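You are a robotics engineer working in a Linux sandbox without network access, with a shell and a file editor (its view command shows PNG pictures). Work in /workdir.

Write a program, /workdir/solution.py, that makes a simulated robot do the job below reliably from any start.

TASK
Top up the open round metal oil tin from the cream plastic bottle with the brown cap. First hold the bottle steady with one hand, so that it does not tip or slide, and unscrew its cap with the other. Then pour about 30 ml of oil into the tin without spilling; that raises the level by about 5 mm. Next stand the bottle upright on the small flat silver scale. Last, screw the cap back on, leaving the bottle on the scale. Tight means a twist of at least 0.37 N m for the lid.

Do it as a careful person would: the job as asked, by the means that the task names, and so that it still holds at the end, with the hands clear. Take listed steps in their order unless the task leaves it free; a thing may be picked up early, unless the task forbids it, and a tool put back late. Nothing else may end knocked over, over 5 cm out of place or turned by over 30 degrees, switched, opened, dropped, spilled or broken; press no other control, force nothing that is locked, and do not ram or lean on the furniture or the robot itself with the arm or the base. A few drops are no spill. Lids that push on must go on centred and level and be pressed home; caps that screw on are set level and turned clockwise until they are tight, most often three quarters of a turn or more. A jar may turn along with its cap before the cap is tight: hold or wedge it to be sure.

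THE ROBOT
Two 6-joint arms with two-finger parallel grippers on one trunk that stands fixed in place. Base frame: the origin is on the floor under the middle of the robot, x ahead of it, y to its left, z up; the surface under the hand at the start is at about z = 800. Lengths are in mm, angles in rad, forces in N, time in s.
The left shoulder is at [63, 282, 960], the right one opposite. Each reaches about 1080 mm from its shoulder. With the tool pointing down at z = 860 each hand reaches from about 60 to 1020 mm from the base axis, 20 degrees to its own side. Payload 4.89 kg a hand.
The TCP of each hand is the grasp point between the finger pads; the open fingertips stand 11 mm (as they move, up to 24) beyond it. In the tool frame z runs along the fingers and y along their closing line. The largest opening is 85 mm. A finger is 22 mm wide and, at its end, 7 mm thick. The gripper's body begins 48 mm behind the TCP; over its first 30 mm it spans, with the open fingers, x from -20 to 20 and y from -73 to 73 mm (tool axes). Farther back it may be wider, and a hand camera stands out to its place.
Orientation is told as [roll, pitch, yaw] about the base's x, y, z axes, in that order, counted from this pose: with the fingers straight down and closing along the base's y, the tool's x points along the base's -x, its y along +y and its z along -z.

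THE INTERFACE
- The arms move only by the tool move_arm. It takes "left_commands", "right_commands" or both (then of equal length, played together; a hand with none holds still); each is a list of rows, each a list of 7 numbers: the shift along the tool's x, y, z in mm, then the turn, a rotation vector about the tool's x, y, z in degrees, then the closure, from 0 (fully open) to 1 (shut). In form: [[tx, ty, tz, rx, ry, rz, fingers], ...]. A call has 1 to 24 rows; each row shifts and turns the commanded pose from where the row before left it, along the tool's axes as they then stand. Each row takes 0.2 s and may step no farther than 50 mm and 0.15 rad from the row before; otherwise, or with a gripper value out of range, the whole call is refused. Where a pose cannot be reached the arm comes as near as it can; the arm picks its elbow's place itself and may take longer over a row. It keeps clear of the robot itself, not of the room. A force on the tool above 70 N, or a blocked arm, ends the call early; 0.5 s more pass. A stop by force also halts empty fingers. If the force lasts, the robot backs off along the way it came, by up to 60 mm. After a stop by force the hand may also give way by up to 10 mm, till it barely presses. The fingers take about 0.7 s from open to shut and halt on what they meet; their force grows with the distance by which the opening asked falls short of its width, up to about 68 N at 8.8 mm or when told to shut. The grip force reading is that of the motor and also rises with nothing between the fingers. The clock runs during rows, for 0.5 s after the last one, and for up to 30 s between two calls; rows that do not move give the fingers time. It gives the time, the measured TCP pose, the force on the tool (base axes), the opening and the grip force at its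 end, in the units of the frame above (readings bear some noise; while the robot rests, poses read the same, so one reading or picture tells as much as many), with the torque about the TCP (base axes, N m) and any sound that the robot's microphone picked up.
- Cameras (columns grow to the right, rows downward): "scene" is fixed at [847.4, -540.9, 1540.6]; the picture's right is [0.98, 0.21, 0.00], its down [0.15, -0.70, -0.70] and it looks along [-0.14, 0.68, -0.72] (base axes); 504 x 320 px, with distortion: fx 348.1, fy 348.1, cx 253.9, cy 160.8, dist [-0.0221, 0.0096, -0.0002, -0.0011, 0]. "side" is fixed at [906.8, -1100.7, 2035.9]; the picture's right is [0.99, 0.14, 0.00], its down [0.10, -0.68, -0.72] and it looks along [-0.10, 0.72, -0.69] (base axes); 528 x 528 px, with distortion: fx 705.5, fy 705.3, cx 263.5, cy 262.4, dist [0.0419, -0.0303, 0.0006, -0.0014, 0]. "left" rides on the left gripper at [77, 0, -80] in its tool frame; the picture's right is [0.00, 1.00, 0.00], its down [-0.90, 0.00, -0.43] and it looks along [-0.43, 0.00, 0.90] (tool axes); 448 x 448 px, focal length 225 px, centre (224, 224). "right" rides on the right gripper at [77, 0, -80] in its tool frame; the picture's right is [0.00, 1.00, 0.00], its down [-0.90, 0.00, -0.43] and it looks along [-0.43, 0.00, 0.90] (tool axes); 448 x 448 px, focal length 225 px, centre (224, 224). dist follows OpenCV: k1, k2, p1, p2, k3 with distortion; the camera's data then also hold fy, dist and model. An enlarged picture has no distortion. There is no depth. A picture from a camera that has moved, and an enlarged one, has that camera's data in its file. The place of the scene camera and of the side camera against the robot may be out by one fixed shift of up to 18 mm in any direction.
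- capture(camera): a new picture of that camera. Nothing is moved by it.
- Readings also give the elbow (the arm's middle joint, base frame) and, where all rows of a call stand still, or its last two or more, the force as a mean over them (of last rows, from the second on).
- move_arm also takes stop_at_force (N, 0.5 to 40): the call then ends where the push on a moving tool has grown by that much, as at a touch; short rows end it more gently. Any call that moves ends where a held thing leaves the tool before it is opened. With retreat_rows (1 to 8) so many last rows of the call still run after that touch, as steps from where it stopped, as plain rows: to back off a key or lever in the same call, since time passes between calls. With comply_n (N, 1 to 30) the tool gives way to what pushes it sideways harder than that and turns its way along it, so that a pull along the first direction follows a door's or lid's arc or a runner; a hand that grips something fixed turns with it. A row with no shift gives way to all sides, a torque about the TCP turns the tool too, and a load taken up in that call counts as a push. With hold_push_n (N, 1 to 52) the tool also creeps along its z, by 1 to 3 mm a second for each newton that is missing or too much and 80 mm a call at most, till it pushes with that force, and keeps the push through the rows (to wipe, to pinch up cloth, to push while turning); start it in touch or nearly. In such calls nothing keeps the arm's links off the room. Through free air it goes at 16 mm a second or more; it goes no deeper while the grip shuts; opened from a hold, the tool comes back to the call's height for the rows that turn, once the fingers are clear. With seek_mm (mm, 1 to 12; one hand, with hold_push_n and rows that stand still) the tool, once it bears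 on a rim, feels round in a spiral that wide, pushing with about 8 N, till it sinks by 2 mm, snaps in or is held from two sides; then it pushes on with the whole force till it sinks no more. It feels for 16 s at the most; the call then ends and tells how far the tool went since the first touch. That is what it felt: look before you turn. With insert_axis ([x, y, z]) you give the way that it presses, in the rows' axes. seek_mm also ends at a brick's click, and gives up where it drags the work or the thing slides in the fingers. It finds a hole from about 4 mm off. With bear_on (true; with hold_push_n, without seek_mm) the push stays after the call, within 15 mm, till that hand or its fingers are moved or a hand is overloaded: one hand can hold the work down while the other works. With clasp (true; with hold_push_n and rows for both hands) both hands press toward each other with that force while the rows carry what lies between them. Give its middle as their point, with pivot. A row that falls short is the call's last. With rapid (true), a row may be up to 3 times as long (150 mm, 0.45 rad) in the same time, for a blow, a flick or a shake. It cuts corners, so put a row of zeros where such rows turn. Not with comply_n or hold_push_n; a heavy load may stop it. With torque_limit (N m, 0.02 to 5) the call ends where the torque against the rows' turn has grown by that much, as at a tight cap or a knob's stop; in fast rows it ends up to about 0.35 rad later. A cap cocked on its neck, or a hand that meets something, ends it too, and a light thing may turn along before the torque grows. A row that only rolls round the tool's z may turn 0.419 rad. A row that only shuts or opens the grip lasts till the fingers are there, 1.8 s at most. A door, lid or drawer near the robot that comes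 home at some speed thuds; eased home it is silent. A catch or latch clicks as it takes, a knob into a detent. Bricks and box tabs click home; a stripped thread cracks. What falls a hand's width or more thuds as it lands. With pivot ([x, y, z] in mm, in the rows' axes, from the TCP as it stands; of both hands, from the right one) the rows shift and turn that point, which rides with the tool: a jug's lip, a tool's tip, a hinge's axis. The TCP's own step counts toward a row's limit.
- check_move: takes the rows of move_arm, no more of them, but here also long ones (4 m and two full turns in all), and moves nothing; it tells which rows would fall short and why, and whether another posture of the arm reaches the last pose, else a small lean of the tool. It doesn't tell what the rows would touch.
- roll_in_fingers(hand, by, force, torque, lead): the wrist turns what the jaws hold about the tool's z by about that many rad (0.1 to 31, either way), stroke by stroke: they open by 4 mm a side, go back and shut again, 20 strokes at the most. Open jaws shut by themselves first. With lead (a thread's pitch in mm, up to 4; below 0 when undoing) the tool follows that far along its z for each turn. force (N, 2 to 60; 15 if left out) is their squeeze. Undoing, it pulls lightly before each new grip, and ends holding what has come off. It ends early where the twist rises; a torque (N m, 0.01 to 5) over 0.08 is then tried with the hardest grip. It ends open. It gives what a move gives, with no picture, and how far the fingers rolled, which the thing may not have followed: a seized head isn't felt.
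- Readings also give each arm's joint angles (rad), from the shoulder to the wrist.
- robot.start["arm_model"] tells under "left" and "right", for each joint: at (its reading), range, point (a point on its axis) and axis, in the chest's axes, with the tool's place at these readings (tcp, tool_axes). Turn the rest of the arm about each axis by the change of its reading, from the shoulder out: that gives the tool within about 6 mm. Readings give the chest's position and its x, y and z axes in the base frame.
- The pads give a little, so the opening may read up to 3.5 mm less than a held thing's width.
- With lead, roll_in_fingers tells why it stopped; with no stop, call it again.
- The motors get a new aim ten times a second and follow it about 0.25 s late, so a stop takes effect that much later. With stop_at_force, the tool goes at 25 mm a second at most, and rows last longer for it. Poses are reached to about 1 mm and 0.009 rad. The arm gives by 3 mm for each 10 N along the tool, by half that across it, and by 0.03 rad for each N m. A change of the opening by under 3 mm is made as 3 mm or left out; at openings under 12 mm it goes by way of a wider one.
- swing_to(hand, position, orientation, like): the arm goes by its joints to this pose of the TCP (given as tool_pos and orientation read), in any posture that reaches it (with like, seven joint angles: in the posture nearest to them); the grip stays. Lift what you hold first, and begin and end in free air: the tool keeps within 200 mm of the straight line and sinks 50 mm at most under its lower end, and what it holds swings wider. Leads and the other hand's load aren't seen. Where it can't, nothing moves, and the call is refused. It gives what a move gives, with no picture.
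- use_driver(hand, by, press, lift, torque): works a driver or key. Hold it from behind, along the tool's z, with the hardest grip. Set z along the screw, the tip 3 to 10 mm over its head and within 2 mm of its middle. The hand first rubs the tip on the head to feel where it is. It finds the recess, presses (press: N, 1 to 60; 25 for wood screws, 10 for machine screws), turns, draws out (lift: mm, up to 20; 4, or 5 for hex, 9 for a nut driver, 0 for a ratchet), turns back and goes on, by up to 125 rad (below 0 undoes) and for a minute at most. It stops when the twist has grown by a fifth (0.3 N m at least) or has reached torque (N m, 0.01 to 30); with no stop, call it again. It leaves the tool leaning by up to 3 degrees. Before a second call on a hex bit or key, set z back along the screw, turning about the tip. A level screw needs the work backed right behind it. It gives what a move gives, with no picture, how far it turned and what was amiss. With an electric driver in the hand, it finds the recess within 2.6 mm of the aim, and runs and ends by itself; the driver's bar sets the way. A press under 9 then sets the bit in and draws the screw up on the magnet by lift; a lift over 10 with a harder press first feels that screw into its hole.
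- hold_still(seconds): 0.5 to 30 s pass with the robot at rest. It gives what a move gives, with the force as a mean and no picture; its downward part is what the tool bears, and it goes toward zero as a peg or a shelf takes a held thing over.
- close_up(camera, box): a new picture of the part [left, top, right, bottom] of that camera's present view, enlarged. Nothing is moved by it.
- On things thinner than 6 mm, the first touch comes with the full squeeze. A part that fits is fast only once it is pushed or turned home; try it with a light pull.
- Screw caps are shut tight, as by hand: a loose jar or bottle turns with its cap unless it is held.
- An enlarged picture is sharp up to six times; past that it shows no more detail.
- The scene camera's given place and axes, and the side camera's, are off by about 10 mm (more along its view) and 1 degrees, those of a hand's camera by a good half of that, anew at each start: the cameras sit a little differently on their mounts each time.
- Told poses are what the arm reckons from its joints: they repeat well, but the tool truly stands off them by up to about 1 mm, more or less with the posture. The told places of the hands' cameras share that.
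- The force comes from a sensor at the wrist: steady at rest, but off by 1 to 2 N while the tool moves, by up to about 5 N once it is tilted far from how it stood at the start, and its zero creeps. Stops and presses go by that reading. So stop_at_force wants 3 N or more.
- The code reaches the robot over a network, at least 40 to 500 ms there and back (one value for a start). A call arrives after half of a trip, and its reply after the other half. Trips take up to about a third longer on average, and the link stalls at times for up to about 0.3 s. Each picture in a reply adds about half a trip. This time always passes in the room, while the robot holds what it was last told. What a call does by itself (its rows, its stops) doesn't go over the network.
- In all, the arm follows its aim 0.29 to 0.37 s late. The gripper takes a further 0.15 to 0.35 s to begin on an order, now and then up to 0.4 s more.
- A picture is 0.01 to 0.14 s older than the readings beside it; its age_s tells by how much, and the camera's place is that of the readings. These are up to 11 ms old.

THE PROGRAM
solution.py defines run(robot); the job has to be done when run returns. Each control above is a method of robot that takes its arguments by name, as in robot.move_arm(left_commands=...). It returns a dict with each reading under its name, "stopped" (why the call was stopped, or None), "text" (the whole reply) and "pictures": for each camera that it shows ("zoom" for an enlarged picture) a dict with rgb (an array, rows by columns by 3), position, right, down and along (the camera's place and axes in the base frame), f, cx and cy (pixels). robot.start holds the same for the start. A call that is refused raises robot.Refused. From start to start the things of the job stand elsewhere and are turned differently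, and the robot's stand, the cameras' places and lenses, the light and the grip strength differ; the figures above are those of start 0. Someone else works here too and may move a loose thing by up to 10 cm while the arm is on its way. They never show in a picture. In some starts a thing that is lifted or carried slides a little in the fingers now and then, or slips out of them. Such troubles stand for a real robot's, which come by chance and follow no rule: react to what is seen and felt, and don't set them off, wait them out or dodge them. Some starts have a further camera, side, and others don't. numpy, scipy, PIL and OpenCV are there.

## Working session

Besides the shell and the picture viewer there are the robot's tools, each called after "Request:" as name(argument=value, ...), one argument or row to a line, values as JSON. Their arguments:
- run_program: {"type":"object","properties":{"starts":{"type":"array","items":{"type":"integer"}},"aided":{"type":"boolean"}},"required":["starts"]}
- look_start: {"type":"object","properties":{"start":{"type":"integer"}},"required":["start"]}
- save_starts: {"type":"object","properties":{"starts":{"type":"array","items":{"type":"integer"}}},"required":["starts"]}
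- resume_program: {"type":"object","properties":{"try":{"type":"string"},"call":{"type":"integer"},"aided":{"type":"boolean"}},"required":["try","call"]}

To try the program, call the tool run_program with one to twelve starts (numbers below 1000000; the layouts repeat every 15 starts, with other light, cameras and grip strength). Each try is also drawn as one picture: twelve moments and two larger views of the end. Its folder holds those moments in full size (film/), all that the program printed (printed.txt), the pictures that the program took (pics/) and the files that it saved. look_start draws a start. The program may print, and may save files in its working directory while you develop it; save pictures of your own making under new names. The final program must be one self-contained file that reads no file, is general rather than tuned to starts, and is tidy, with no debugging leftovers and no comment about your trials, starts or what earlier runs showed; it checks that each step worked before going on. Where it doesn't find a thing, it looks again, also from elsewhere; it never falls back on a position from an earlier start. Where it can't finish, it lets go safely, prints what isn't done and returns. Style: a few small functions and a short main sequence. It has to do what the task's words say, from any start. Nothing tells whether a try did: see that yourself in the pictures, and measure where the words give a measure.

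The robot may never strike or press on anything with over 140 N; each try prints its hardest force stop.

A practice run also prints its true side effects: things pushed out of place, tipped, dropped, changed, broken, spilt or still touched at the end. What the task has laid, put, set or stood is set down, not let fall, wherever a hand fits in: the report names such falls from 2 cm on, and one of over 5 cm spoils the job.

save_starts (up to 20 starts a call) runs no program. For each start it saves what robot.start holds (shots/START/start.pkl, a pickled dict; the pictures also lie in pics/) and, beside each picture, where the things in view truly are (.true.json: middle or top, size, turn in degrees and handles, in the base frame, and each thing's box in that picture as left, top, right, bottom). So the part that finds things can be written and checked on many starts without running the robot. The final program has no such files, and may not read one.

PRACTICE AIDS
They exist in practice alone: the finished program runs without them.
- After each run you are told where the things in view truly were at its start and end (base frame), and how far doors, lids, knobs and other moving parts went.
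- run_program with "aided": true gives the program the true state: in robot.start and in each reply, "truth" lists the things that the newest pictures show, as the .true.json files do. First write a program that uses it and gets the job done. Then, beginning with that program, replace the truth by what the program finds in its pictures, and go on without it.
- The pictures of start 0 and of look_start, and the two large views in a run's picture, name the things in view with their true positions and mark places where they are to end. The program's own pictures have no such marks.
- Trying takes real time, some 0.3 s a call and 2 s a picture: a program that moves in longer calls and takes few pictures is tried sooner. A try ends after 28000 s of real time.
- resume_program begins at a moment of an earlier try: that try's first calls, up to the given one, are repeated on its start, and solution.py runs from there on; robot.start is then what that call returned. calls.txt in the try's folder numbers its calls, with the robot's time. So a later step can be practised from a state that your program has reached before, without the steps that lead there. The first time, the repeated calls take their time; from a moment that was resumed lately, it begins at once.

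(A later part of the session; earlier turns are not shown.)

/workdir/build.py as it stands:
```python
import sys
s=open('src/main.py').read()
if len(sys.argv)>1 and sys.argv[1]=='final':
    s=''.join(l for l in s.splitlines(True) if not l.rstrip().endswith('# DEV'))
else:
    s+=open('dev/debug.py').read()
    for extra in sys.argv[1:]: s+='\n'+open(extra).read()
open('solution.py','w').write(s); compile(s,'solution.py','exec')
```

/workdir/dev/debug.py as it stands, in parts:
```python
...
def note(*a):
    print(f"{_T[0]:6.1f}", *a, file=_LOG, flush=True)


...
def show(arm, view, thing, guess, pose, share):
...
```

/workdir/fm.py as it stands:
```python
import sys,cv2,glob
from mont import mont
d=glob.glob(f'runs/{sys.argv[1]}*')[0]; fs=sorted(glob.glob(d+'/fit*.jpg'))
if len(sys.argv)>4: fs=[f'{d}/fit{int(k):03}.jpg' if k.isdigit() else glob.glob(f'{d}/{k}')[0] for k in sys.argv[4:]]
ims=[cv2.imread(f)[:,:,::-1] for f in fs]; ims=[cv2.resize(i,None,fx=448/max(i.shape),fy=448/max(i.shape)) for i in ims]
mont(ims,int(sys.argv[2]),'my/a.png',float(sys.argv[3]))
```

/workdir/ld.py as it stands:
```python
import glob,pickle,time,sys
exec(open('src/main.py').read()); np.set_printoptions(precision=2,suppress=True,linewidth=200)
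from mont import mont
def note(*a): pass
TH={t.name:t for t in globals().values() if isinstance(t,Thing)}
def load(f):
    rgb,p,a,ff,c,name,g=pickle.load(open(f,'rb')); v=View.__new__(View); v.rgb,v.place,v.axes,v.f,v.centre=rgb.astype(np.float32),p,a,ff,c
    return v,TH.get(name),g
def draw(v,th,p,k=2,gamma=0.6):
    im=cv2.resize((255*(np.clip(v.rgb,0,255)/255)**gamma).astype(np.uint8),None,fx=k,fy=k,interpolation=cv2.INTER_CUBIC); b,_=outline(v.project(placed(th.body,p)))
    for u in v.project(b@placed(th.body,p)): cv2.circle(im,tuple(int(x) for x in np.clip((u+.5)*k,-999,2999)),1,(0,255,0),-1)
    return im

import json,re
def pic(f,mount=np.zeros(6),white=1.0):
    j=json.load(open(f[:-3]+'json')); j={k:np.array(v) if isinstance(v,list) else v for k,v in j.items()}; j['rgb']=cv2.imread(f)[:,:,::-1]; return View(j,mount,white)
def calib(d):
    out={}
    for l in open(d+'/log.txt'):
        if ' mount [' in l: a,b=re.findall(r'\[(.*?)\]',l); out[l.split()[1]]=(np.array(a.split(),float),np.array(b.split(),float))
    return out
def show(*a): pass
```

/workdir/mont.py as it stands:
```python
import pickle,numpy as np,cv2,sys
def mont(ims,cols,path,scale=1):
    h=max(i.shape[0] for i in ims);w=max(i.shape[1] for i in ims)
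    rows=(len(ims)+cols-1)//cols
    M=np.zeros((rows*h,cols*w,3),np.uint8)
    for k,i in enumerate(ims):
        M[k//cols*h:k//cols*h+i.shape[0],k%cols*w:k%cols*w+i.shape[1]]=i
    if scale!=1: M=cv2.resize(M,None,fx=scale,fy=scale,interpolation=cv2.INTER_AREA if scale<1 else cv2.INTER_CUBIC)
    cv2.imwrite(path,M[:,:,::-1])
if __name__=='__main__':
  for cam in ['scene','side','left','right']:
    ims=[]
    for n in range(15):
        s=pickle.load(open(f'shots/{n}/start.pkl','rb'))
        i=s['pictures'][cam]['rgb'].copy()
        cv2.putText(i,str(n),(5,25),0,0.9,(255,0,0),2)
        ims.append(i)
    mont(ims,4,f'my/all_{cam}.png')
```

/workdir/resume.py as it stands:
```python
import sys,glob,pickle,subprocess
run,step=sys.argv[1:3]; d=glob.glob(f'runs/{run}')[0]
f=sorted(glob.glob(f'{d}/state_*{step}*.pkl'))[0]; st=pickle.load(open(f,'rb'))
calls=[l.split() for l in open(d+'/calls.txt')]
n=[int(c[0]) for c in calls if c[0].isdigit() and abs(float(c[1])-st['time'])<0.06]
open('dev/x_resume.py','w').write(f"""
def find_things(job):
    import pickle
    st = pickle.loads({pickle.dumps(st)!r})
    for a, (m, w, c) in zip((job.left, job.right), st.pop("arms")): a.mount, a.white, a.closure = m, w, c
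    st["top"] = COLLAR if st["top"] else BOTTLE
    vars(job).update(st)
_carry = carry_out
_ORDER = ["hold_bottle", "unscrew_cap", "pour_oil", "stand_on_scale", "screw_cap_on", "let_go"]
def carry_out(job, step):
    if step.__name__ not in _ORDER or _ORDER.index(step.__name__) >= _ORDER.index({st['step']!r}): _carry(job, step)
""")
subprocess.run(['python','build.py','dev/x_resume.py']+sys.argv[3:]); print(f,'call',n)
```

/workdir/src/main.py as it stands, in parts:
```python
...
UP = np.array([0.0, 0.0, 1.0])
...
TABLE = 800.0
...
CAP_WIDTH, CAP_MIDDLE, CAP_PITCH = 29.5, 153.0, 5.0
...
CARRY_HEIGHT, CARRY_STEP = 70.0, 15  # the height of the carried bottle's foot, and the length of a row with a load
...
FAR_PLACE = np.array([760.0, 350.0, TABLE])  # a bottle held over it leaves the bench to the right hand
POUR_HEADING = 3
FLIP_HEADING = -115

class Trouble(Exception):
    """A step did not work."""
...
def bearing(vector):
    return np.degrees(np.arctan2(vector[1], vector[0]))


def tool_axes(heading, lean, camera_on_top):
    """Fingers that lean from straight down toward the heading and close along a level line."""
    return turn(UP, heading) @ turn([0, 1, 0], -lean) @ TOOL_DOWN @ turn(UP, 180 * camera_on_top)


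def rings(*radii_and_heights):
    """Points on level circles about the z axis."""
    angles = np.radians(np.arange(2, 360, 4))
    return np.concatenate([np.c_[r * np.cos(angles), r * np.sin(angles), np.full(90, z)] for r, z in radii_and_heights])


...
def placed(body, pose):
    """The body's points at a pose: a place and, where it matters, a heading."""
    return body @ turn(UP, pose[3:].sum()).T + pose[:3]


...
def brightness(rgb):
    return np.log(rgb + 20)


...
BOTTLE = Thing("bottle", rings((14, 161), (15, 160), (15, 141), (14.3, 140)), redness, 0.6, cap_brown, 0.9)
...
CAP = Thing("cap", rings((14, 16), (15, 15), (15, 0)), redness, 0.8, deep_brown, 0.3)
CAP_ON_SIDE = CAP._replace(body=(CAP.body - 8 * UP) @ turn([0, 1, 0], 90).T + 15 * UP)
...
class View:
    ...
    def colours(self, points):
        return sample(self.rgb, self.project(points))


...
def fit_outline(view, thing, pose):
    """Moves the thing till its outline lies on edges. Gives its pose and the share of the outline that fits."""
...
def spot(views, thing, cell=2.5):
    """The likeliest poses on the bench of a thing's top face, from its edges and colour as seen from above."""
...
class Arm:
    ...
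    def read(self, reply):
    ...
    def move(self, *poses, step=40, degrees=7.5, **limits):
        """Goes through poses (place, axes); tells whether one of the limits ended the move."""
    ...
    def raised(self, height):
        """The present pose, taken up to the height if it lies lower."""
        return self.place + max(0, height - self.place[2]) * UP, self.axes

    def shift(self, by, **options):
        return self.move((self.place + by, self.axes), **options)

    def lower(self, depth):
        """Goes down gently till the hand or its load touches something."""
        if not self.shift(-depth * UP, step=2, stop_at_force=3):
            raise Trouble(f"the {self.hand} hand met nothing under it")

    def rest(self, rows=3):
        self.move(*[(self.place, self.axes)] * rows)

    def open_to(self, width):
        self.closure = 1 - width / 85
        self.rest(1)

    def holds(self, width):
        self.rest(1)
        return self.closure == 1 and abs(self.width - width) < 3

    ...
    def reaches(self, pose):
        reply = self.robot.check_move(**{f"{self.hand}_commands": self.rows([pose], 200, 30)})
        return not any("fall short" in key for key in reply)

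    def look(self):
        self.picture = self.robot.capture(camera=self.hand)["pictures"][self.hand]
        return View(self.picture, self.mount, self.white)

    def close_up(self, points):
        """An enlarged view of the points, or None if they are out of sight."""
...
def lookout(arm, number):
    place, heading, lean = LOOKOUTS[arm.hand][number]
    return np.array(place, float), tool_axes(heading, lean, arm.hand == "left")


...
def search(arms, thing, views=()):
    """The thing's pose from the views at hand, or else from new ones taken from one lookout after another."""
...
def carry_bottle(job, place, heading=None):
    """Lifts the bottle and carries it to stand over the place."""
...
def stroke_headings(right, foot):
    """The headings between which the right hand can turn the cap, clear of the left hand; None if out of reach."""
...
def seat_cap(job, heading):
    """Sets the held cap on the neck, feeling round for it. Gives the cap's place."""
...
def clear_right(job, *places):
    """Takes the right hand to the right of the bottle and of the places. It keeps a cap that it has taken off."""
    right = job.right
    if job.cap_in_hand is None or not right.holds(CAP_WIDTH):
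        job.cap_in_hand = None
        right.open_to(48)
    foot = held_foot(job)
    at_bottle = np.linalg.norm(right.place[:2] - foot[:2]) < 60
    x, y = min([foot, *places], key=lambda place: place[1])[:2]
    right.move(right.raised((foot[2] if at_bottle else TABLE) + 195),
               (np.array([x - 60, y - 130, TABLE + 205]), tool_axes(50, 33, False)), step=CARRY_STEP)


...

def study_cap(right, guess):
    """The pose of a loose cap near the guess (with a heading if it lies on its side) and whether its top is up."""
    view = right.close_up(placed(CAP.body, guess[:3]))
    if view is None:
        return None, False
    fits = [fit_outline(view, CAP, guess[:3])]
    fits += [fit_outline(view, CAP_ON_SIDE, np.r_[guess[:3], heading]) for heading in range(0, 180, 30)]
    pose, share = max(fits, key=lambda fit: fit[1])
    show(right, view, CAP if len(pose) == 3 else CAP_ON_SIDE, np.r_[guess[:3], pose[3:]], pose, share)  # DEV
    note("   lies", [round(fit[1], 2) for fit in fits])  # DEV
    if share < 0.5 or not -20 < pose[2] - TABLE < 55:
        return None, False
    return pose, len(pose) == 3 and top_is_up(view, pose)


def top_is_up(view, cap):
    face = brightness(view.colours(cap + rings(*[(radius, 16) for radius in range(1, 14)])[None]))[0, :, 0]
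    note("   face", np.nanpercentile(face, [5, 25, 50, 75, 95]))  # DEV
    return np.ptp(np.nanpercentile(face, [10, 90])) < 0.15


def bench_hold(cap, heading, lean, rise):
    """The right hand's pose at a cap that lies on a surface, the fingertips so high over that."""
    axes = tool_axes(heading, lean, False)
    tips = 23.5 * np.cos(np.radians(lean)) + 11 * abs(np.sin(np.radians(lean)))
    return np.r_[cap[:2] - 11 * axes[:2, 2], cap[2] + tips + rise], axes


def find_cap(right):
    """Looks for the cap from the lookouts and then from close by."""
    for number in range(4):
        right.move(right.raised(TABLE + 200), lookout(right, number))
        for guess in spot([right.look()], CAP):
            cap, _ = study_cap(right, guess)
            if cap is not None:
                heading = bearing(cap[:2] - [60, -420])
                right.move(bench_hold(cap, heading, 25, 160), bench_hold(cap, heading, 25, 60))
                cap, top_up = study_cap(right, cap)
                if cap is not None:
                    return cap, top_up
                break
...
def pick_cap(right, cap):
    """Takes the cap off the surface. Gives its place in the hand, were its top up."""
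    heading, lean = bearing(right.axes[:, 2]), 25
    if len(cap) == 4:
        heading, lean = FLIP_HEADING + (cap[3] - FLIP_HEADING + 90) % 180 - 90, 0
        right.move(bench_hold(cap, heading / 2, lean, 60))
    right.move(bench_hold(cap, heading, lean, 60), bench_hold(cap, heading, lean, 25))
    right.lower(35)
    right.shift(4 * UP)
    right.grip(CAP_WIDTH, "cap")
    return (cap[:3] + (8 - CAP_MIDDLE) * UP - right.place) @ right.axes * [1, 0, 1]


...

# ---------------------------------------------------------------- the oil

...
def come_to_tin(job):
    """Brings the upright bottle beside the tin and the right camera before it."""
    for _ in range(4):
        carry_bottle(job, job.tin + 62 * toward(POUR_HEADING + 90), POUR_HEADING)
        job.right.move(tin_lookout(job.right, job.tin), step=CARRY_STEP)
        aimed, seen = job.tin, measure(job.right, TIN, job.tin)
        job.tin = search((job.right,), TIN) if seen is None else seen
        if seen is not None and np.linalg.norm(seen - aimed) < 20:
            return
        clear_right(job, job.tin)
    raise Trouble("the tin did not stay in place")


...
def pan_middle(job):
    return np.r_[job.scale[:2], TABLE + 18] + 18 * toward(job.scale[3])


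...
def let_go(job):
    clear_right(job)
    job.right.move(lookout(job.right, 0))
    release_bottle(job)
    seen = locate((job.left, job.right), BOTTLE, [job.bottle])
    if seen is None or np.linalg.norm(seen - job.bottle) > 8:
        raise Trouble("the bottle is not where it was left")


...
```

Request:
run_program(
  starts=[45,48,42,49],
)

```text
start 45: the program ran to its end; ended at 323 s after 266 calls; force stops 0; side effects: none; picture: runs/022_start45/film.png
truly, at the start (base frame, mm): bottle of rust guard oil middle [812.0, 137.0, 879.0], turned 17.0 degrees; open oil tin middle [977.0, 118.0, 820.0], turned 131.0 degrees; small parts scale pan top [953.0, -100.0, 818.0], turned -90.0 degrees; lid middle [812.0, 137.0, 953.0], turned 17.0 degrees; cleaning sponge middle [640.0, -180.0, 816.0]; round boring tool bit middle [527.0, -15.0, 806.0], turned -90.0 degrees; round boring tool bit middle [617.0, -15.0, 806.0], turned -90.0 degrees; steel parts tray middle [550.0, 145.0, 817.0], turned -90.0 degrees; spanner middle [793.0, -120.0, 804.0], turned -89.0 degrees; small parts scale tare button middle [849.0, -155.0, 819.0], slid to -0.0 (shut 0.0, open 2.0)
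truly, at the end (base frame, mm): bottle of rust guard oil middle [947.0, -99.0, 897.0], turned 13.0 degrees; open oil tin middle [977.0, 118.0, 820.0], turned 131.0 degrees; small parts scale pan top [953.0, -100.0, 818.0], turned -90.0 degrees; lid middle [947.0, -99.0, 972.0], turned 27.0 degrees; small parts scale tare button middle [849.0, -155.0, 819.0], slid to -0.0 (shut 0.0, open 2.0); small parts scale middle [935.0, -100.0, 809.0], turned -90.0 degrees; spanner middle [793.0, -120.0, 804.0], turned -89.0 degrees; cleaning sponge middle [640.0, -180.0, 816.0]; round boring tool bit middle [617.0, -15.0, 806.0], turned -90.0 degrees; oiling brush middle [600.0, -500.0, 808.0], turned -90.0 degrees; nozzle of the short torch neck middle [810.0, -483.0, 809.0], turned -148.0 degrees; round boring tool bit middle [527.0, -15.0, 806.0], turned -90.0 degrees; nozzle of the long torch neck middle [796.0, -510.0, 809.0], turned -128.0 degrees; steel parts tray middle [550.0, 145.0, 817.0], turned -90.0 degrees; short torch neck middle [843.0, -501.0, 809.0], turned -148.0 degrees; feed bracket with lead screw middle [1024.0, -396.0, 845.0], turned 10.0 degrees
truly, parts that move: small parts scale tare button slides from 0 (shut) to 2 (open) mm: -0 at the start, -0 to -0 on the way, -0 at the end; bearing ring of the feed bracket turns from 0 (shut) to 360 (open) degrees: 0 at the start, 0 to 0 on the way, 0 at the end; lead screw turns from 0 (shut) to -24840 (open) degrees: -0 at the start, -0 to -0 on the way, -0 at the end; wing nut of the short-handled threaded sleeve turns from -1440 (shut) to 7743 (open) degrees: -0.3 at the start, -0.3 to -0.3 on the way, -0.3 at the end

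start 48: the program ran to its end; ended at 310 s after 266 calls; force stops 0; side effects: none; picture: runs/022_start48/film.png
truly, at the start (base frame, mm): bottle of rust guard oil middle [620.0, -144.0, 879.0], turned 25.0 degrees; open oil tin middle [810.0, 184.0, 820.0], turned 55.0 degrees; small parts scale pan top [903.0, -150.0, 818.0], turned -90.0 degrees; lid middle [620.0, -144.0, 953.0], turned 25.0 degrees; steel parts tray middle [500.0, 95.0, 817.0], turned -90.0 degrees; cleaning sponge middle [590.0, -230.0, 816.0]; round boring tool bit middle [567.0, -65.0, 806.0], turned -90.0 degrees; round boring tool bit middle [477.0, -65.0, 806.0], turned -90.0 degrees; oiling brush middle [550.0, -550.0, 808.0], turned -90.0 degrees; spanner middle [743.0, -170.0, 804.0], turned -89.0 degrees
truly, at the end (base frame, mm): bottle of rust guard oil middle [906.0, -149.0, 897.0], turned 40.0 degrees; open oil tin middle [810.0, 184.0, 820.0], turned 55.0 degrees; small parts scale pan top [903.0, -150.0, 818.0], turned -90.0 degrees; lid middle [906.0, -149.0, 972.0], turned 71.0 degrees; small parts scale middle [885.0, -150.0, 809.0], turned -90.0 degrees; small parts scale tare button middle [799.0, -205.0, 819.0], slid to -0.0 (shut 0.0, open 2.0); spanner middle [743.0, -170.0, 804.0], turned -89.0 degrees; cleaning sponge middle [590.0, -230.0, 816.0]; round boring tool bit middle [567.0, -65.0, 806.0], turned -90.0 degrees; round boring tool bit middle [477.0, -65.0, 806.0], turned -90.0 degrees; nozzle of the short torch neck middle [760.0, -533.0, 809.0], turned -148.0 degrees; oiling brush middle [550.0, -550.0, 808.0], turned -90.0 degrees; nozzle of the long torch neck middle [746.0, -560.0, 809.0], turned -128.0 degrees; steel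 parts tray middle [500.0, 95.0, 817.0], turned -90.0 degrees; feed bracket with lead screw middle [974.0, -446.0, 845.0], turned 10.0 degrees; short torch neck middle [793.0, -551.0, 809.0], turned -148.0 degrees
truly, parts that move: small parts scale tare button slides from 0 (shut) to 2 (open) mm: -0 at the start, -0 to -0 on the way, -0 at the end; bearing ring of the feed bracket turns from 0 (shut) to 360 (open) degrees: 0 at the start, 0 to 0 on the way, 0 at the end; lead screw turns from 0 (shut) to -24840 (open) degrees: -0 at the start, -0 to -0 on the way, -0 at the end; wing nut of the short-handled threaded sleeve turns from -1440 (shut) to 7743 (open) degrees: -0.3 at the start, -0.3 to -0.3 on the way, -0.3 at the end

start 42: the program ran to its end; ended at 286 s after 272 calls; force stops 0; side effects: none; picture: runs/022_start42/film.png
truly, at the start (base frame, mm): bottle of rust guard oil middle [766.0, 200.0, 879.0], turned -103.0 degrees; open oil tin middle [875.0, 115.0, 820.0], turned -11.0 degrees; small parts scale pan top [903.0, -50.0, 818.0], turned -90.0 degrees; lid middle [766.0, 200.0, 953.0], turned -103.0 degrees; cleaning sponge middle [590.0, -130.0, 816.0]; steel parts tray middle [500.0, 195.0, 817.0], turned -90.0 degrees; round boring tool bit middle [567.0, 35.0, 806.0], turned -90.0 degrees; round boring tool bit middle [477.0, 35.0, 806.0], turned -90.0 degrees; spanner middle [743.0, -70.0, 804.0], turned -89.0 degrees; small parts scale tare button middle [799.0, -105.0, 819.0], slid to -0.0 (shut 0.0, open 2.0)
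truly, at the end (base frame, mm): bottle of rust guard oil middle [897.0, -46.0, 897.0], turned -116.0 degrees; open oil tin middle [875.0, 115.0, 820.0], turned -11.0 degrees; small parts scale pan top [903.0, -50.0, 818.0], turned -90.0 degrees; lid middle [897.0, -46.0, 972.0], turned -77.0 degrees; small parts scale tare button middle [799.0, -105.0, 819.0], slid to -0.0 (shut 0.0, open 2.0); small parts scale middle [885.0, -50.0, 809.0], turned -90.0 degrees; spanner middle [743.0, -70.0, 804.0], turned -89.0 degrees; round boring tool bit middle [567.0, 35.0, 806.0], turned -90.0 degrees; cleaning sponge middle [590.0, -130.0, 816.0]; nozzle of the short torch neck middle [760.0, -432.0, 809.0], turned -148.0 degrees; oiling brush middle [550.0, -450.0, 808.0], turned -90.0 degrees; nozzle of the long torch neck middle [746.0, -460.0, 809.0], turned -128.0 degrees; short torch neck middle [793.0, -451.0, 809.0], turned -148.0 degrees; bag of torch necks and nozzles middle [814.0, -461.0, 805.0]; round boring tool bit middle [477.0, 35.0, 806.0], turned -90.0 degrees; long torch neck middle [794.0, -477.0, 809.0], turned -128.0 degrees
truly, parts that move: small parts scale tare button slides from 0 (shut) to 2 (open) mm: -0 at the start, -0 to -0 on the way, -0 at the end; lead screw turns from 0 (shut) to -24840 (open) degrees: -0 at the start, -0 to -0 on the way, -0 at the end; bearing ring of the feed bracket turns from 0 (shut) to 360 (open) degrees: 0 at the start, 0 to 0 on the way, 0 at the end; wing nut of the short-handled threaded sleeve turns from -1440 (shut) to 7743 (open) degrees: -0.3 at the start, -0.3 to -0.3 on the way, -0.3 at the end

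start 49: the program ran to its end; ended at 289 s after 262 calls; force stops 0; side effects: none; picture: runs/022_start49/film.png
truly, at the start (base frame, mm): bottle of rust guard oil middle [809.0, 127.0, 879.0], turned 141.0 degrees; open oil tin middle [813.0, 241.0, 820.0], turned 85.0 degrees; small parts scale pan top [903.0, -100.0, 818.0], turned -90.0 degrees; cleaning sponge middle [590.0, -180.0, 816.0]; steel parts tray middle [500.0, 145.0, 817.0], turned -90.0 degrees; round boring tool bit middle [567.0, -15.0, 806.0], turned -90.0 degrees; spanner middle [743.0, -120.0, 804.0], turned -89.0 degrees; round boring tool bit middle [477.0, -15.0, 806.0], turned -90.0 degrees; small parts scale tare button middle [799.0, -155.0, 819.0], slid to -0.0 (shut 0.0, open 2.0); lid middle [809.0, 127.0, 953.0], turned 141.0 degrees; small parts scale middle [885.0, -100.0, 809.0], turned -90.0 degrees; oiling brush middle [550.0, -500.0, 808.0], turned -90.0 degrees
truly, at the end (base frame, mm): bottle of rust guard oil middle [898.0, -95.0, 897.0], turned 133.0 degrees; open oil tin middle [813.0, 241.0, 820.0], turned 85.0 degrees; small parts scale pan top [903.0, -100.0, 818.0], turned -90.0 degrees; lid middle [898.0, -95.0, 972.0], turned 167.0 degrees; small parts scale middle [885.0, -100.0, 809.0], turned -90.0 degrees; small parts scale tare button middle [799.0, -155.0, 819.0], slid to -0.0 (shut 0.0, open 2.0); spanner middle [743.0, -120.0, 804.0], turned -89.0 degrees; cleaning sponge middle [590.0, -180.0, 816.0]; round boring tool bit middle [567.0, -15.0, 806.0], turned -90.0 degrees; nozzle of the short torch neck middle [760.0, -483.0, 809.0], turned -148.0 degrees; oiling brush middle [550.0, -500.0, 808.0], turned -90.0 degrees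; nozzle of the long torch neck middle [746.0, -510.0, 809.0], turned -128.0 degrees; round boring tool bit middle [477.0, -15.0, 806.0], turned -90.0 degrees; short torch neck middle [793.0, -501.0, 809.0], turned -148.0 degrees; bag of torch necks and nozzles middle [814.0, -511.0, 805.0]; steel parts tray middle [500.0, 145.0, 817.0], turned -90.0 degrees
truly, parts that move: small parts scale tare button slides from 0 (shut) to 2 (open) mm: -0 at the start, -0 to -0 on the way, -0 at the end; bearing ring of the feed bracket turns from 0 (shut) to 360 (open) degrees: 0 at the start, 0 to 0 on the way, 0 at the end; lead screw turns from 0 (shut) to -24840 (open) degrees: -0 at the start, -0 to -0 on the way, -0 at the end; wing nut of the short-handled threaded sleeve turns from -1440 (shut) to 7743 (open) degrees: -0.3 at the start, -0.3 to -0.3 on the way, -0.3 at the end
```

```bash
cd /workdir && cat > summ.py <<'E'
import sys,glob,re,numpy as np
for d in sorted(glob.glob(f'runs/{sys.argv[1]}*'),key=lambda s:int(s.split('start')[1])):
    L=open(d+'/log.txt').read().splitlines(); g=lambda k:[re.sub(r'\s+',' ',l.split(k,1)[1]).strip() for l in L if k in l and '   . ' not in l]
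    vec=lambda s:np.array(re.search(r'\[(.*?)\]',s)[1].split(),float)
    fits=[(float(l.split()[-1]),l.split()[2]) for l in L if ' fit ' in l]
    G=[float(l.split(' g ')[1].split()[0]) for l in L if ' g ' in l and '. r' in l]
    S=[np.linalg.norm(vec(x)) for x in g('SLID')]
    print(d[9:],'t',L[-1].split()[0],'g',round(max(G)),'| ml',g('POURED'),'| slid',round(max(S+[0])),'| z',[round(vec(x)[2]) for x in g('TOUCH')+g('SEAT')],'| turn',g('TURNED'),'| T',[vec(x)[-2:].tolist() for x in g('TIGHT')],'| low',[f for f in fits if f[0]<0.6][:8],g('TROUBLE') or '',[a[:60] for a in g('AGAIN')] or '')
E
python summ.py 022; grep SLID runs/022_start48/log.txt | awk '{$1="";$2="";printf "%s",$0}' | sed 's/True//g'; echo; for s in 45 42; do grep "POUR" runs/022_start$s/log.txt | awk '{printf "%s/%s/%s  ",$3,$4,$5}'; echo; done;  python resume.py 022_start42 stand_on_scale
```

```text
start42 t 286.0 g 69 | ml ['28.5 92'] | slid 2 | z [14, 4] | turn ['253'] | T [[0.5, 0.56]] | low []  
start45 t 322.5 g 67 | ml ['31.2 90'] | slid 2 | z [14, 4] | turn ['255'] | T [[0.49, 0.6]] | low [(0.58, '1')]  
start48 t 309.3 g 79 | ml ['29.4 91'] | slid 8 | z [4, 4] | turn ['256'] | T [[0.53, 0.59]] | low []  
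start49 t 288.5 g 75 | ml ['29.0 91'] | slid 6 | z [15, 5] | turn ['257'] | T [[0.57, 0.6]] | low []  
  0 [-0.74 -0.56 0.2 ]   0 [-0.75 -0.26 -0.13]   45 [ 0.23 0.17 -0.62]   50 [ 0.23 1.13 -0.54]   55 [ 0.12 0.75 -0.33]   60 [ 0.36 0.62 -0.2 ]   65 [ 1.07 1.03 -0.83]   69 [ 0.83 0.4 -0.3 ]   73 [ 0.76 0.46 -0.24]   76 [0.49 0.65 0.07]   78 [ 0.53 0.41 -0.39]   81 [ 0.78 0.47 -0.4 ]   82 [ 0.52 0.33 -0.22]   83 [ 0.82 0.44 -0.49]   85 [ 1.08 0.52 -0.6 ]   86 [ 0.64 0.15 -0.25]   86 [ 0.63 0.24 -0.42]   88 [ 0.96 0.03 -0.03]   0 [-5.63 0.2 -6.12] 
87.6/5.3/0.9  88.1/6.0/0.5  88.6/9.2/2.3  88.6/11.5/1.5  88.6/12.5/0.8  89.1/14.5/1.4  89.1/17.1/1.8  89.1/18.0/0.6  89.6/20.6/1.9  89.6/22.3/1.2  90.1/23.6/0.9  90.6/27.2/2.4  90.6/29.9/1.9  90.6/32.2/1.6  31.2/90/  
90.6/10.1/2.3  90.6/12.8/2.5  90.6/15.0/1.8  90.6/16.5/1.4  90.6/17.0/0.5  91.1/17.8/0.6  91.6/20.8/2.8  91.6/22.7/1.6  91.6/24.3/1.5  91.6/26.4/1.9  91.6/27.3/0.8  91.9/28.5/1.0  92.1/30.0/1.3  92.1/31.1/1.0  28.5/92/  
runs/022_start42/state_168.0_stand_on_scale.pkl call [205]
```

View /workdir/runs/022_start42/film.png

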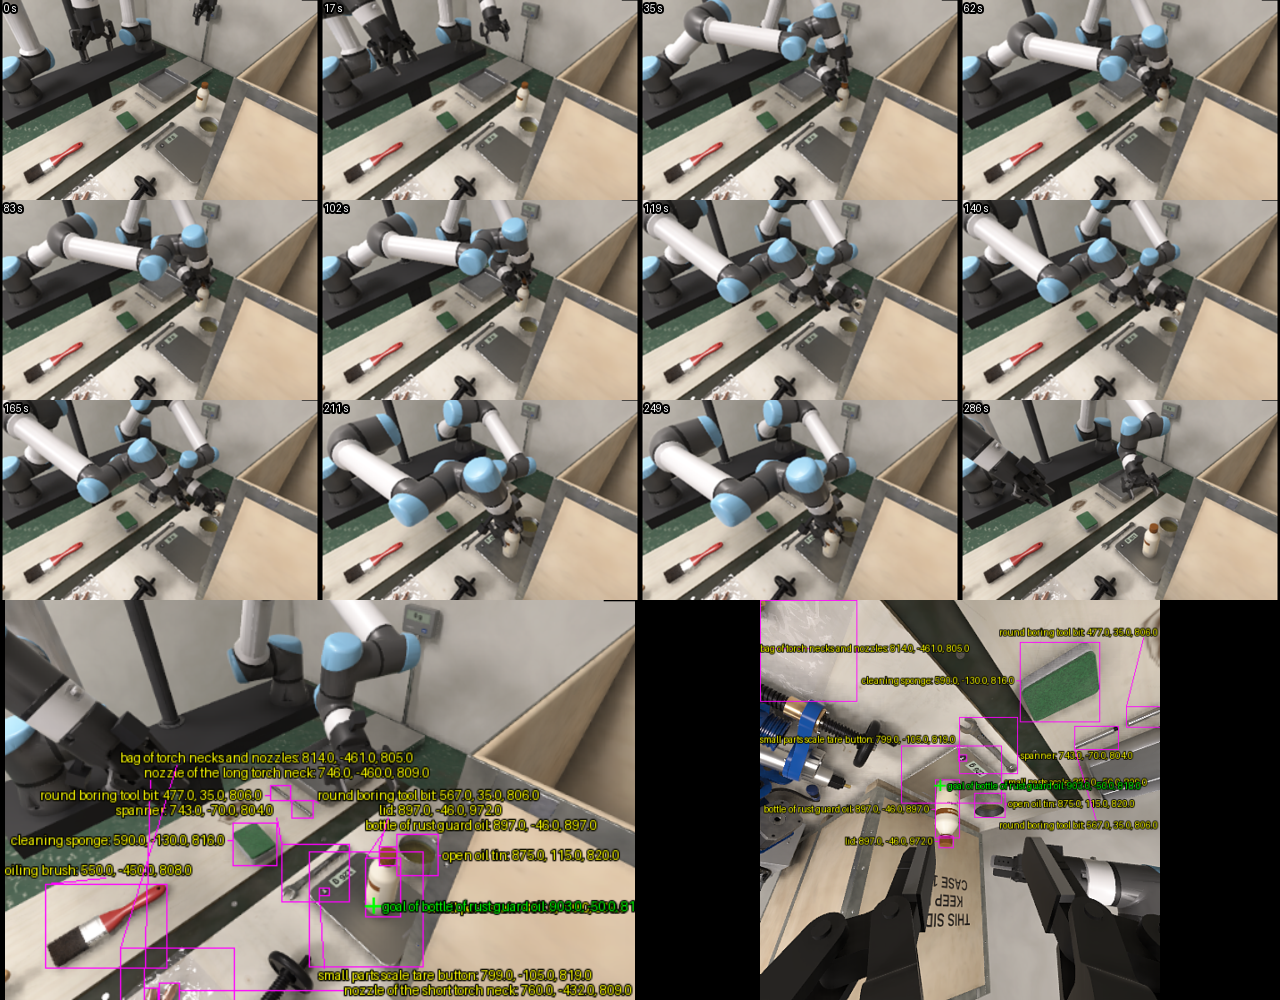

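```bash
cd /workdir && python - <<'E'
s=open('src/main.py').read()
a='''        heading, lean = FLIP_HEADING + (cap[3] - FLIP_HEADING + 90) % 180 - 90, 0
        right.move(bench_hold(cap, heading / 2, lean, 60))
'''
assert a in s
s=s.replace(a,'''        heading, lean = (cap[3] + 125) % 180 - 125, 0
''').replace("FLIP_HEADING = -115","FLIP_HEADING = -112")
open('src/main.py','w').write(s)
E
cat > dev/x_drop.py <<'E'
_stand = stand_on_scale
_DROPPED = []
def stand_on_scale(job):
    if not _DROPPED:
        _DROPPED.append(1); r = job.right
        r.shift(np.array([-30, -40, 0.]), step=15)
        r.closure = 0.5
        r.shift(np.array([-40, -100, 0.]), step=25)
        r.rest(10)
        job.cap_in_hand = None
    _stand(job)
def screw_cap_on(job):
    first, last = stroke_headings(job.right, job.bottle); seat_cap(job, last)
def let_go(job): pass
E
python resume.py 022_start42 stand_on_scale dev/x_drop.py
```

```text
runs/022_start42/state_168.0_stand_on_scale.pkl call [205]
```

Request:
resume_program(
  try="022_start42",
  call=205,
)

```text
start 42: the program ran to its end; ended at 352 s after 131 calls; force stops 0; side effects: none; picture: runs/023_start42/film.png
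truly, at the start (base frame, mm): bottle of rust guard oil middle [766.0, 200.0, 879.0], turned -103.0 degrees; open oil tin middle [875.0, 115.0, 820.0], turned -11.0 degrees; small parts scale pan top [903.0, -50.0, 818.0], turned -90.0 degrees; lid middle [766.0, 200.0, 953.0], turned -103.0 degrees; cleaning sponge middle [590.0, -130.0, 816.0]; steel parts tray middle [500.0, 195.0, 817.0], turned -90.0 degrees; round boring tool bit middle [567.0, 35.0, 806.0], turned -90.0 degrees; round boring tool bit middle [477.0, 35.0, 806.0], turned -90.0 degrees; spanner middle [743.0, -70.0, 804.0], turned -89.0 degrees; small parts scale tare button middle [799.0, -105.0, 819.0], slid to -0.0 (shut 0.0, open 2.0)
truly, at the end (base frame, mm): bottle of rust guard oil middle [766.0, 200.0, 879.0], turned -104.0 degrees; open oil tin middle [875.0, 115.0, 820.0], turned -11.0 degrees; small parts scale pan top [903.0, -50.0, 818.0], turned -90.0 degrees; round boring tool bit middle [567.0, 35.0, 806.0], turned -90.0 degrees; spanner middle [743.0, -70.0, 804.0], turned -89.0 degrees; lid middle [537.0, 65.0, 808.0], turned 93.0 degrees; steel parts tray middle [501.0, 197.0, 817.0], turned -90.0 degrees; small parts scale tare button middle [799.0, -105.0, 819.0], slid to -0.0 (shut 0.0, open 2.0); small parts scale middle [885.0, -50.0, 809.0], turned -90.0 degrees; cleaning sponge middle [590.0, -130.0, 816.0]; round boring tool bit middle [477.0, 35.0, 806.0], turned -90.0 degrees
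truly, parts that move: small parts scale tare button slides from 0 (shut) to 2 (open) mm: -0 at the start, -0 to -0 on the way, -0 at the end; bearing ring of the feed bracket turns from 0 (shut) to 360 (open) degrees: 0 at the start, 0 to 0 on the way, 0 at the end; lead screw turns from 0 (shut) to -24840 (open) degrees: -0 at the start, -0 to -0 on the way, -0 at the end; wing nut of the short-handled threaded sleeve turns from -1440 (shut) to 7743 (open) degrees: -0.3 at the start, -0.3 to -0.3 on the way, -0.3 at the end
In stand_on_scale: the cap is not between the fingers.
In stand_on_scale: the cap is not between the fingers.
In stand_on_scale: the cap is not between the fingers.
In stand_on_scale: the cap is not between the fingers.
In stand_on_scale: the cap is not between the fingers.
Stopped: stand_on_scale did not work. Not done: stand_on_scale, screw_cap_on, let_go.
```

```bash
cd /workdir && sed -n 1,42p runs/023_start42/log.txt | cut -c1-150; python fm.py 023_start42 4 0.8 2 3 4 5 6 7 8 9
```

```text
 168.0       . l [872.6 181.9 949.8] F [-0.4  0.5 -2.4] T [-0.01 -0.24 -0.13] w 55.1 g 66.5  
 168.0       . r [801.4  15.4 981.3] F [0.  0.3 1.2] T [-0.1   0.    0.06] w 29.0 g 68.8  
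 168.0 == stand_on_scale
 169.6       . r [771.4 -24.9 980.6] F [0.  0.7 0.3] T [-0.1  -0.01  0.02] w 29.0 g 68.1  
 171.4       . r [ 731.1 -124.6  980.6] F [0.5 0.2 0.1] T [-0.03  0.03  0.09] w 42.9 g 0.0  {'heard': 'thud'}
 174.2       . r [ 731.3 -124.5  980.6] F [0.12 0.35 0.15] T [-0.02 -0.02  0.06] w 42.9 g 0.0  
 175.5       . r [ 731.3 -124.5  980.6] F [0.17 0.35 0.13] T [-0.05 -0.01  0.05] w 47.9 g 0.0  
 177.9       . r [ 818.1 -178.2 1005.5] F [-0.4 -0.4  1.1] T [-0.04 -0.06  0.05] w 47.9 g 0.0  
 177.9    fit 1 right scale [884.43 -48.62 799.5    0.23] d [ 7.08 -0.48 -3.33 -0.04] 0.97
 179.2       . l [872.9 181.7 951.8] F [ 0.2  0.9 -2.7] T [-0.02 -0.27 -0.19] w 55.1 g 66.5  
 180.1       . l [872.9 181.7 951.8] F [ 0.11  0.96 -2.74] T [-0.01 -0.25 -0.23] w 55.1 g 66.5  
 180.1    fit 2 left bottle's collar [873.26 180.9  868.37] d [ 0.63  0.41 -1.6 ] 0.82
 180.1 SLID 0 [-0.44  0.62  0.  ] True
 184.0       . l [760.2 350.8 954.2] F [-0.4  0.7 -2.8] T [-0.03 -0.3  -0.18] w 55.1 g 66.7  
 186.2       . r [ 638.9 -279.7 1099.1] F [-0.5  0.7  0.1] T [-0.06 -0.09 -0.03] w 47.9 g 0.0  
 186.2    spot cap 535.0 70.0 0 0.779
 186.2    fit 3 right cap [534.01  67.01 800.28] d [-0.99 -2.99  0.28] 0.78
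 186.2    lies [np.float64(0.78), np.float64(0.35), np.float64(0.25), np.float64(0.21), np.float64(0.28), np.float64(0.32), np.float64(0.33)]
 186.2    face [4.15 4.29 4.34 4.37 4.69]
 190.1       . r [530.7  62.9 885.9] F [0.7 0.1 0.8] T [-0.05  0.08  0.07] w 47.9 g 0.1  
 190.1    fit 4 right cap [537.97  67.37 799.46] d [ 3.96  0.36 -0.82] 0.97
 190.1    lies [np.float64(0.97), np.float64(0.21), np.float64(0.53), np.float64(0.54), np.float64(0.5), np.float64(0.21), np.float64(0.22)]
 190.1    face [3.94 4.12 4.3  4.39 4.54]
 191.7       . r [534.2  64.3 855.1] F [-1.3 -0.6  9.9] T [0.13 0.2  0.1 ] w 48.5 g 2.0  
 192.6       . r [534.9  63.  854. ] F [ 0.7 -0.9  2.4] T [-0.07  0.06  0.04] w 47.9 g 0.0 stopped in row 2 (right hand): the force on the tool change
 193.6       . r [534.6  64.2 857.6] F [-0.3  0.1  0.8] T [-0.06 -0.05  0.03] w 47.9 g 0.1  
 195.2       . r [534.6  64.1 857.7] F [-0.21  0.    0.52] T [ 0.   -0.02  0.05] w 0.0 g 55.3  
 195.2 AGAIN the cap is not between the fingers
 196.7       . r [534.6  64.1 857.7] F [-0.17  0.    0.51] T [-0.03 -0.05  0.04] w 48.5 g 0.1  
 202.3       . r [ 679.5  201.6 1002.2] F [-0.4  0.   0.8] T [-0.07 -0.05  0.03] w 48.5 g 0.0  
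 203.4       . r [ 700.2  221.  1003.6] F [-0.3 -0.1  1.4] T [-0.09 -0.02  0.04] w 48.5 g 0.0  
 204.4       . l [760.  350.7 954.1] F [ 0.57  0.55 -2.67] T [-0.05 -0.25 -0.18] w 55.1 g 66.6  
 204.4 == stand_on_scale
 205.3       . r [ 700.3  220.9 1003.5] F [-0.06 -0.26  1.25] T [-0.05  0.01  0.06] w 48.5 g 0.1  
 210.9       . r [ 802.7 -108.  1002.8] F [0.4 0.3 1. ] T [-0.08  0.07  0.07] w 48.5 g 0.0  
 212.7       . r [ 825.3 -179.4 1002.8] F [-0.6  0.9  0.5] T [-0.15 -0.08 -0.04] w 48.5 g 0.1  
 212.7    fit 5 right scale [884.32 -48.62 799.32   0.3 ] d [-0.11  0.   -0.18  0.07] 0.96
 213.9       . l [760.1 350.7 953.8] F [ 0.1  0.7 -2.5] T [-0.05 -0.25 -0.19] w 55.1 g 66.5  
 214.9       . l [760.  350.7 953.5] F [-0.01  0.56 -2.57] T [-0.05 -0.27 -0.18] w 55.1 g 66.6  
 214.9    fit 6 left bottle's collar [760.37 350.08 869.94] d [ 0.34 -0.16 -0.13] 0.86
 214.9 SLID 0 [-0.5   0.75  0.37] True
 216.2       . l [760.  350.7 953.5] F [ 0.1  0.5 -2.5] T [-0.04 -0.25 -0.17] w 55.1 g 66.8  
```

View /workdir/my/a.png

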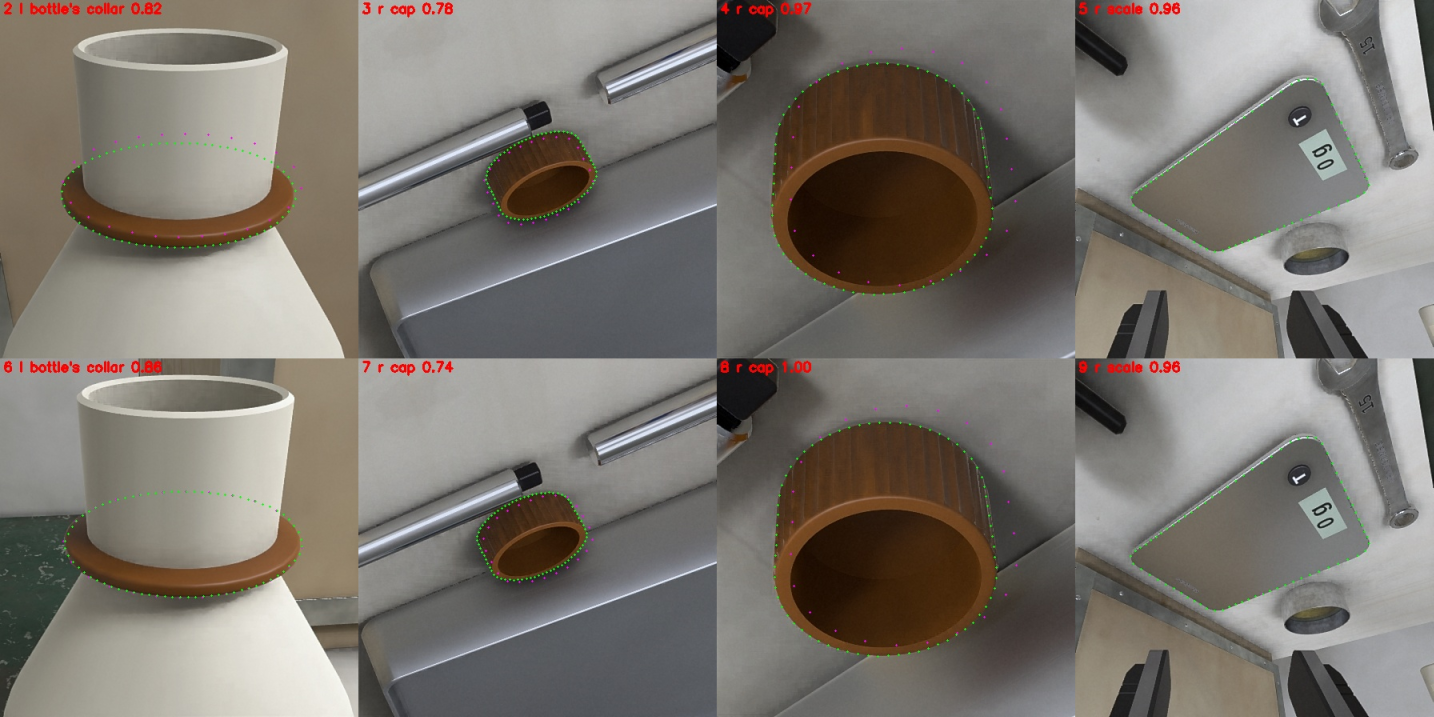

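```bash
cd /workdir && cat > t25.py <<'E'
exec(open('ld.py').read())
def stat(v,cap):
    rim,inner=brightness(v.colours(cap+rings((13.6,16),(11.3,16)).reshape(2,90,3))).mean(2)
    return np.nanmedian(rim-inner)
up=[]
for f in sorted(glob.glob('runs/0[12][1279]*/fit008.pkl')):
    try: v,th,g=load(f)
    except Exception: continue
    if th is not BOTTLE: continue
    p,q=fit_outline(v,th,g); up.append(stat(v,p+145*UP))
print(np.sort(up))
for f in sorted(glob.glob('runs/023*/fit*.pkl')):
    v,th,g=load(f)
    if th.name=='cap': p,q=fit_outline(v,CAP,g[:3]); print(f[-7:-4],round(q,2),stat(v,p).round(2),end=' | ')
E
python t25.py
```

```text
[-0.01 -0.01 -0.01 -0.01 -0.01 -0.01 -0.01 -0.01 -0.   -0.   -0.   -0.   -0.   -0.   -0.   -0.   -0.   -0.   -0.   -0.   -0.    0.    0.    0.    0.    0.    0.    0.    0.    0.    0.    0.    0.01
  0.01  0.02  0.02  0.02]
003 0.78 0.43 | 004 0.97 0.49 | 007 0.74 0.41 | 008 1.0 0.51 | 011 0.75 0.41 | 012 0.96 0.51 | 015 0.78 0.45 | 016 1.0 0.5 | 019 0.79 0.44 | 020 0.99 0.49 | 
```

```bash
cd /workdir && python - <<'E'
s=open('src/main.py').read()
def rep(a,b,n=1):
    global s
    assert s.count(a)==n,(a,s.count(a))
    s=s.replace(a,b)
def section(a,b,new):
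    global s
    i,j=s.index(a),s.index(b); assert i<j and s.count(a)==1 and s.count(b)==1,(a,b)
    s=s[:i]+new+s[j:]
section('def study_cap(','# ---------------------------------------------------------------- the oil','''def study_cap(right, guess):
    """The pose of a loose cap near the guess (with a heading if it lies on its side) and whether its top is up."""
    view = right.close_up(placed(CAP.body, guess))
    if view is None:
        return None, False
    fits = [fit_outline(view, CAP, guess)]
    fits += [fit_outline(view, CAP_ON_SIDE, np.r_[guess, heading]) for heading in range(0, 180, 30)]
    cap, share = max(fits, key=lambda fit: fit[1])
    show(right, view, CAP if len(cap) == 3 else CAP_ON_SIDE, np.r_[guess, cap[3:]], cap, share)  # DEV
    if share < 0.5 or not -20 < cap[2] - TABLE < 55:
        return None, False
    rim, inside = brightness(view.colours(cap[:3] + rings((13.6, 16), (11.3, 16)).reshape(2, -1, 3))).mean(2)
    note("   lies", np.array([fit[1] for fit in fits]), round(np.nanmedian(rim - inside), 2))  # DEV
    return cap, len(cap) == 3 and np.nanmedian(rim - inside) < 0.15


def bench_hold(place, heading, lean, rise):
    """The right hand's pose at a cap that lies there, with the fingertips so high over the surface."""
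    axes = tool_axes(heading, lean, False)
    tips = 23.5 * abs(axes[2, 2]) + 11 * abs(axes[2, 0])
    return np.r_[place[:2] - 11 * axes[:2, 2], place[2] + tips + rise], axes


def find_cap(right):
    """Looks for the cap from one lookout after another, and then from close by."""
    for number in range(4):
        right.move(right.raised(TABLE + 200), lookout(right, number))
        seen = (study_cap(right, guess)[0] for guess in spot([right.look()], CAP))
        cap = next((cap for cap in seen if cap is not None), None)
        if cap is not None:
            right.move(*[bench_hold(cap, bearing(cap[:2] - [60, -420]), 25, rise) for rise in (170, 70)])
            cap, top_up = study_cap(right, cap[:3])
        if cap is not None:
            return cap, top_up
    raise Trouble("the cap was not found")


def pick_cap(right, cap, heading):
    """Tries to take the cap off its surface, from the heading where its lie allows; tells whether that worked."""
    heading, lean = (heading, 25) if len(cap) == 3 else ((cap[3] + 125) % 180 - 125, 0)
    if not right.reaches(bench_hold(cap, heading, lean, 70)):
        return False
    right.open_to(42)
    right.move(bench_hold(cap, heading, lean, 70), bench_hold(cap, heading, lean, 45))
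    right.lower(55)
    right.shift(4 * UP)
    note("PICK", heading, right.place - bench_hold(cap, heading, lean, 0)[0])  # DEV
    if right.place[2] < bench_hold(cap, heading, lean, 11)[0][2]:
        right.open_to(0)
    if right.holds(CAP_WIDTH):
        return True
    right.open_to(42)
    return False


def lay_cap(right, place, heading, lean):
    """Sets the held cap down on the place and takes the hand up."""
    right.move(right.raised(TABLE + 110), bench_hold(place, heading, 0, 70), bench_hold(place, heading, lean, 25),
               step=CARRY_STEP)
    right.lower(35)
    right.open_to(42)
    right.move(right.raised(place[2] + 80), bench_hold(place, heading, 0, 150))


def fetch_cap(job):
    """Picks up a cap that has fallen. One that lies wrong is turned on the scale, a quarter at a time."""
    right = job.right
    carry_bottle(job, FAR_PLACE)
    for heading in (30, 90, 0, 60, -45, 45, 75, 15):
        cap, top_up = find_cap(right)
        if not pick_cap(right, cap, heading):
            continue
        if top_up:
            job.cap_in_hand = (cap + (8 - CAP_MIDDLE) * UP - right.place) @ right.axes * [1, 0, 1]
            return
        lay_cap(right, pan_middle(job) - [25, 0, 0], FLIP_HEADING, -60)
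    raise Trouble("the cap could not be picked up")


''')
rep("min([foot, *places], key","min([foot, job.tin, *places], key")
rep("clear_right(job, job.tin)","clear_right(job)",2)
rep('"""Takes the right hand to the right of the bottle and of the places.','"""Takes the right hand to the right of the bottle, the tin and the places.')
rep("right.move(right.raised(TABLE + 110), bench_hold(place, heading, 0, 70), bench_hold(place, heading, lean, 25),\n               step=CARRY_STEP)","right.move(right.raised(TABLE + 110), bench_hold(place, heading / 2, 0, 70), bench_hold(place, heading, 0, 70),\n               bench_hold(place, heading, lean, 25), step=CARRY_STEP)")
open('src/main.py','w').write(s)
E
python resume.py 022_start42 stand_on_scale dev/x_drop.py
```

```text
runs/022_start42/state_168.0_stand_on_scale.pkl call [205]
```

Request:
resume_program(
  try="022_start42",
  call=205,
)

```text
start 42: the program ran to its end; ended at 360 s after 133 calls; force stops 0; side effects: none; picture: runs/024_start42/film.png
truly, at the start (base frame, mm): bottle of rust guard oil middle [766.0, 200.0, 879.0], turned -103.0 degrees; open oil tin middle [875.0, 115.0, 820.0], turned -11.0 degrees; small parts scale pan top [903.0, -50.0, 818.0], turned -90.0 degrees; lid middle [766.0, 200.0, 953.0], turned -103.0 degrees; cleaning sponge middle [590.0, -130.0, 816.0]; steel parts tray middle [500.0, 195.0, 817.0], turned -90.0 degrees; round boring tool bit middle [567.0, 35.0, 806.0], turned -90.0 degrees; round boring tool bit middle [477.0, 35.0, 806.0], turned -90.0 degrees; spanner middle [743.0, -70.0, 804.0], turned -89.0 degrees; small parts scale tare button middle [799.0, -105.0, 819.0], slid to -0.0 (shut 0.0, open 2.0)
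truly, at the end (base frame, mm): bottle of rust guard oil middle [766.0, 199.0, 879.0], turned -104.0 degrees; open oil tin middle [875.0, 115.0, 820.0], turned -11.0 degrees; small parts scale pan top [903.0, -50.0, 818.0], turned -90.0 degrees; lid middle [884.0, -40.0, 833.0], turned 158.0 degrees; small parts scale tare button middle [799.0, -105.0, 819.0], slid to -0.0 (shut 0.0, open 2.0); small parts scale middle [885.0, -50.0, 809.0], turned -90.0 degrees; spanner middle [743.0, -70.0, 804.0], turned -89.0 degrees; steel parts tray middle [500.0, 195.0, 817.0], turned -90.0 degrees; round boring tool bit middle [567.0, 35.0, 806.0], turned -90.0 degrees; cleaning sponge middle [590.0, -130.0, 816.0]; round boring tool bit middle [477.0, 35.0, 806.0], turned -90.0 degrees; feed bracket with lead screw middle [974.0, -346.0, 845.0], turned 10.0 degrees; bearing ring of the feed bracket middle [1023.0, -322.0, 846.0], turned to 0.0 degrees (shut 0.0, open 360.0)
truly, parts that move: small parts scale tare button slides from 0 (shut) to 2 (open) mm: -0 at the start, -0 to -0 on the way, -0 at the end; bearing ring of the feed bracket turns from 0 (shut) to 360 (open) degrees: 0 at the start, 0 to 0 on the way, 0 at the end; lead screw turns from 0 (shut) to -24840 (open) degrees: -0 at the start, -0 to -0 on the way, -0 at the end; wing nut of the short-handled threaded sleeve turns from -1440 (shut) to 7743 (open) degrees: -0.3 at the start, -0.3 to -0.3 on the way, -0.3 at the end
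In stand_on_scale: the right hand does not reach its aim.
In stand_on_scale: the right hand does not reach its aim.
In stand_on_scale: the right hand does not reach its aim.
In stand_on_scale: the right hand does not reach its aim.
In stand_on_scale: the right hand does not reach its aim.
Stopped: stand_on_scale did not work. Not done: stand_on_scale, screw_cap_on, let_go.
```

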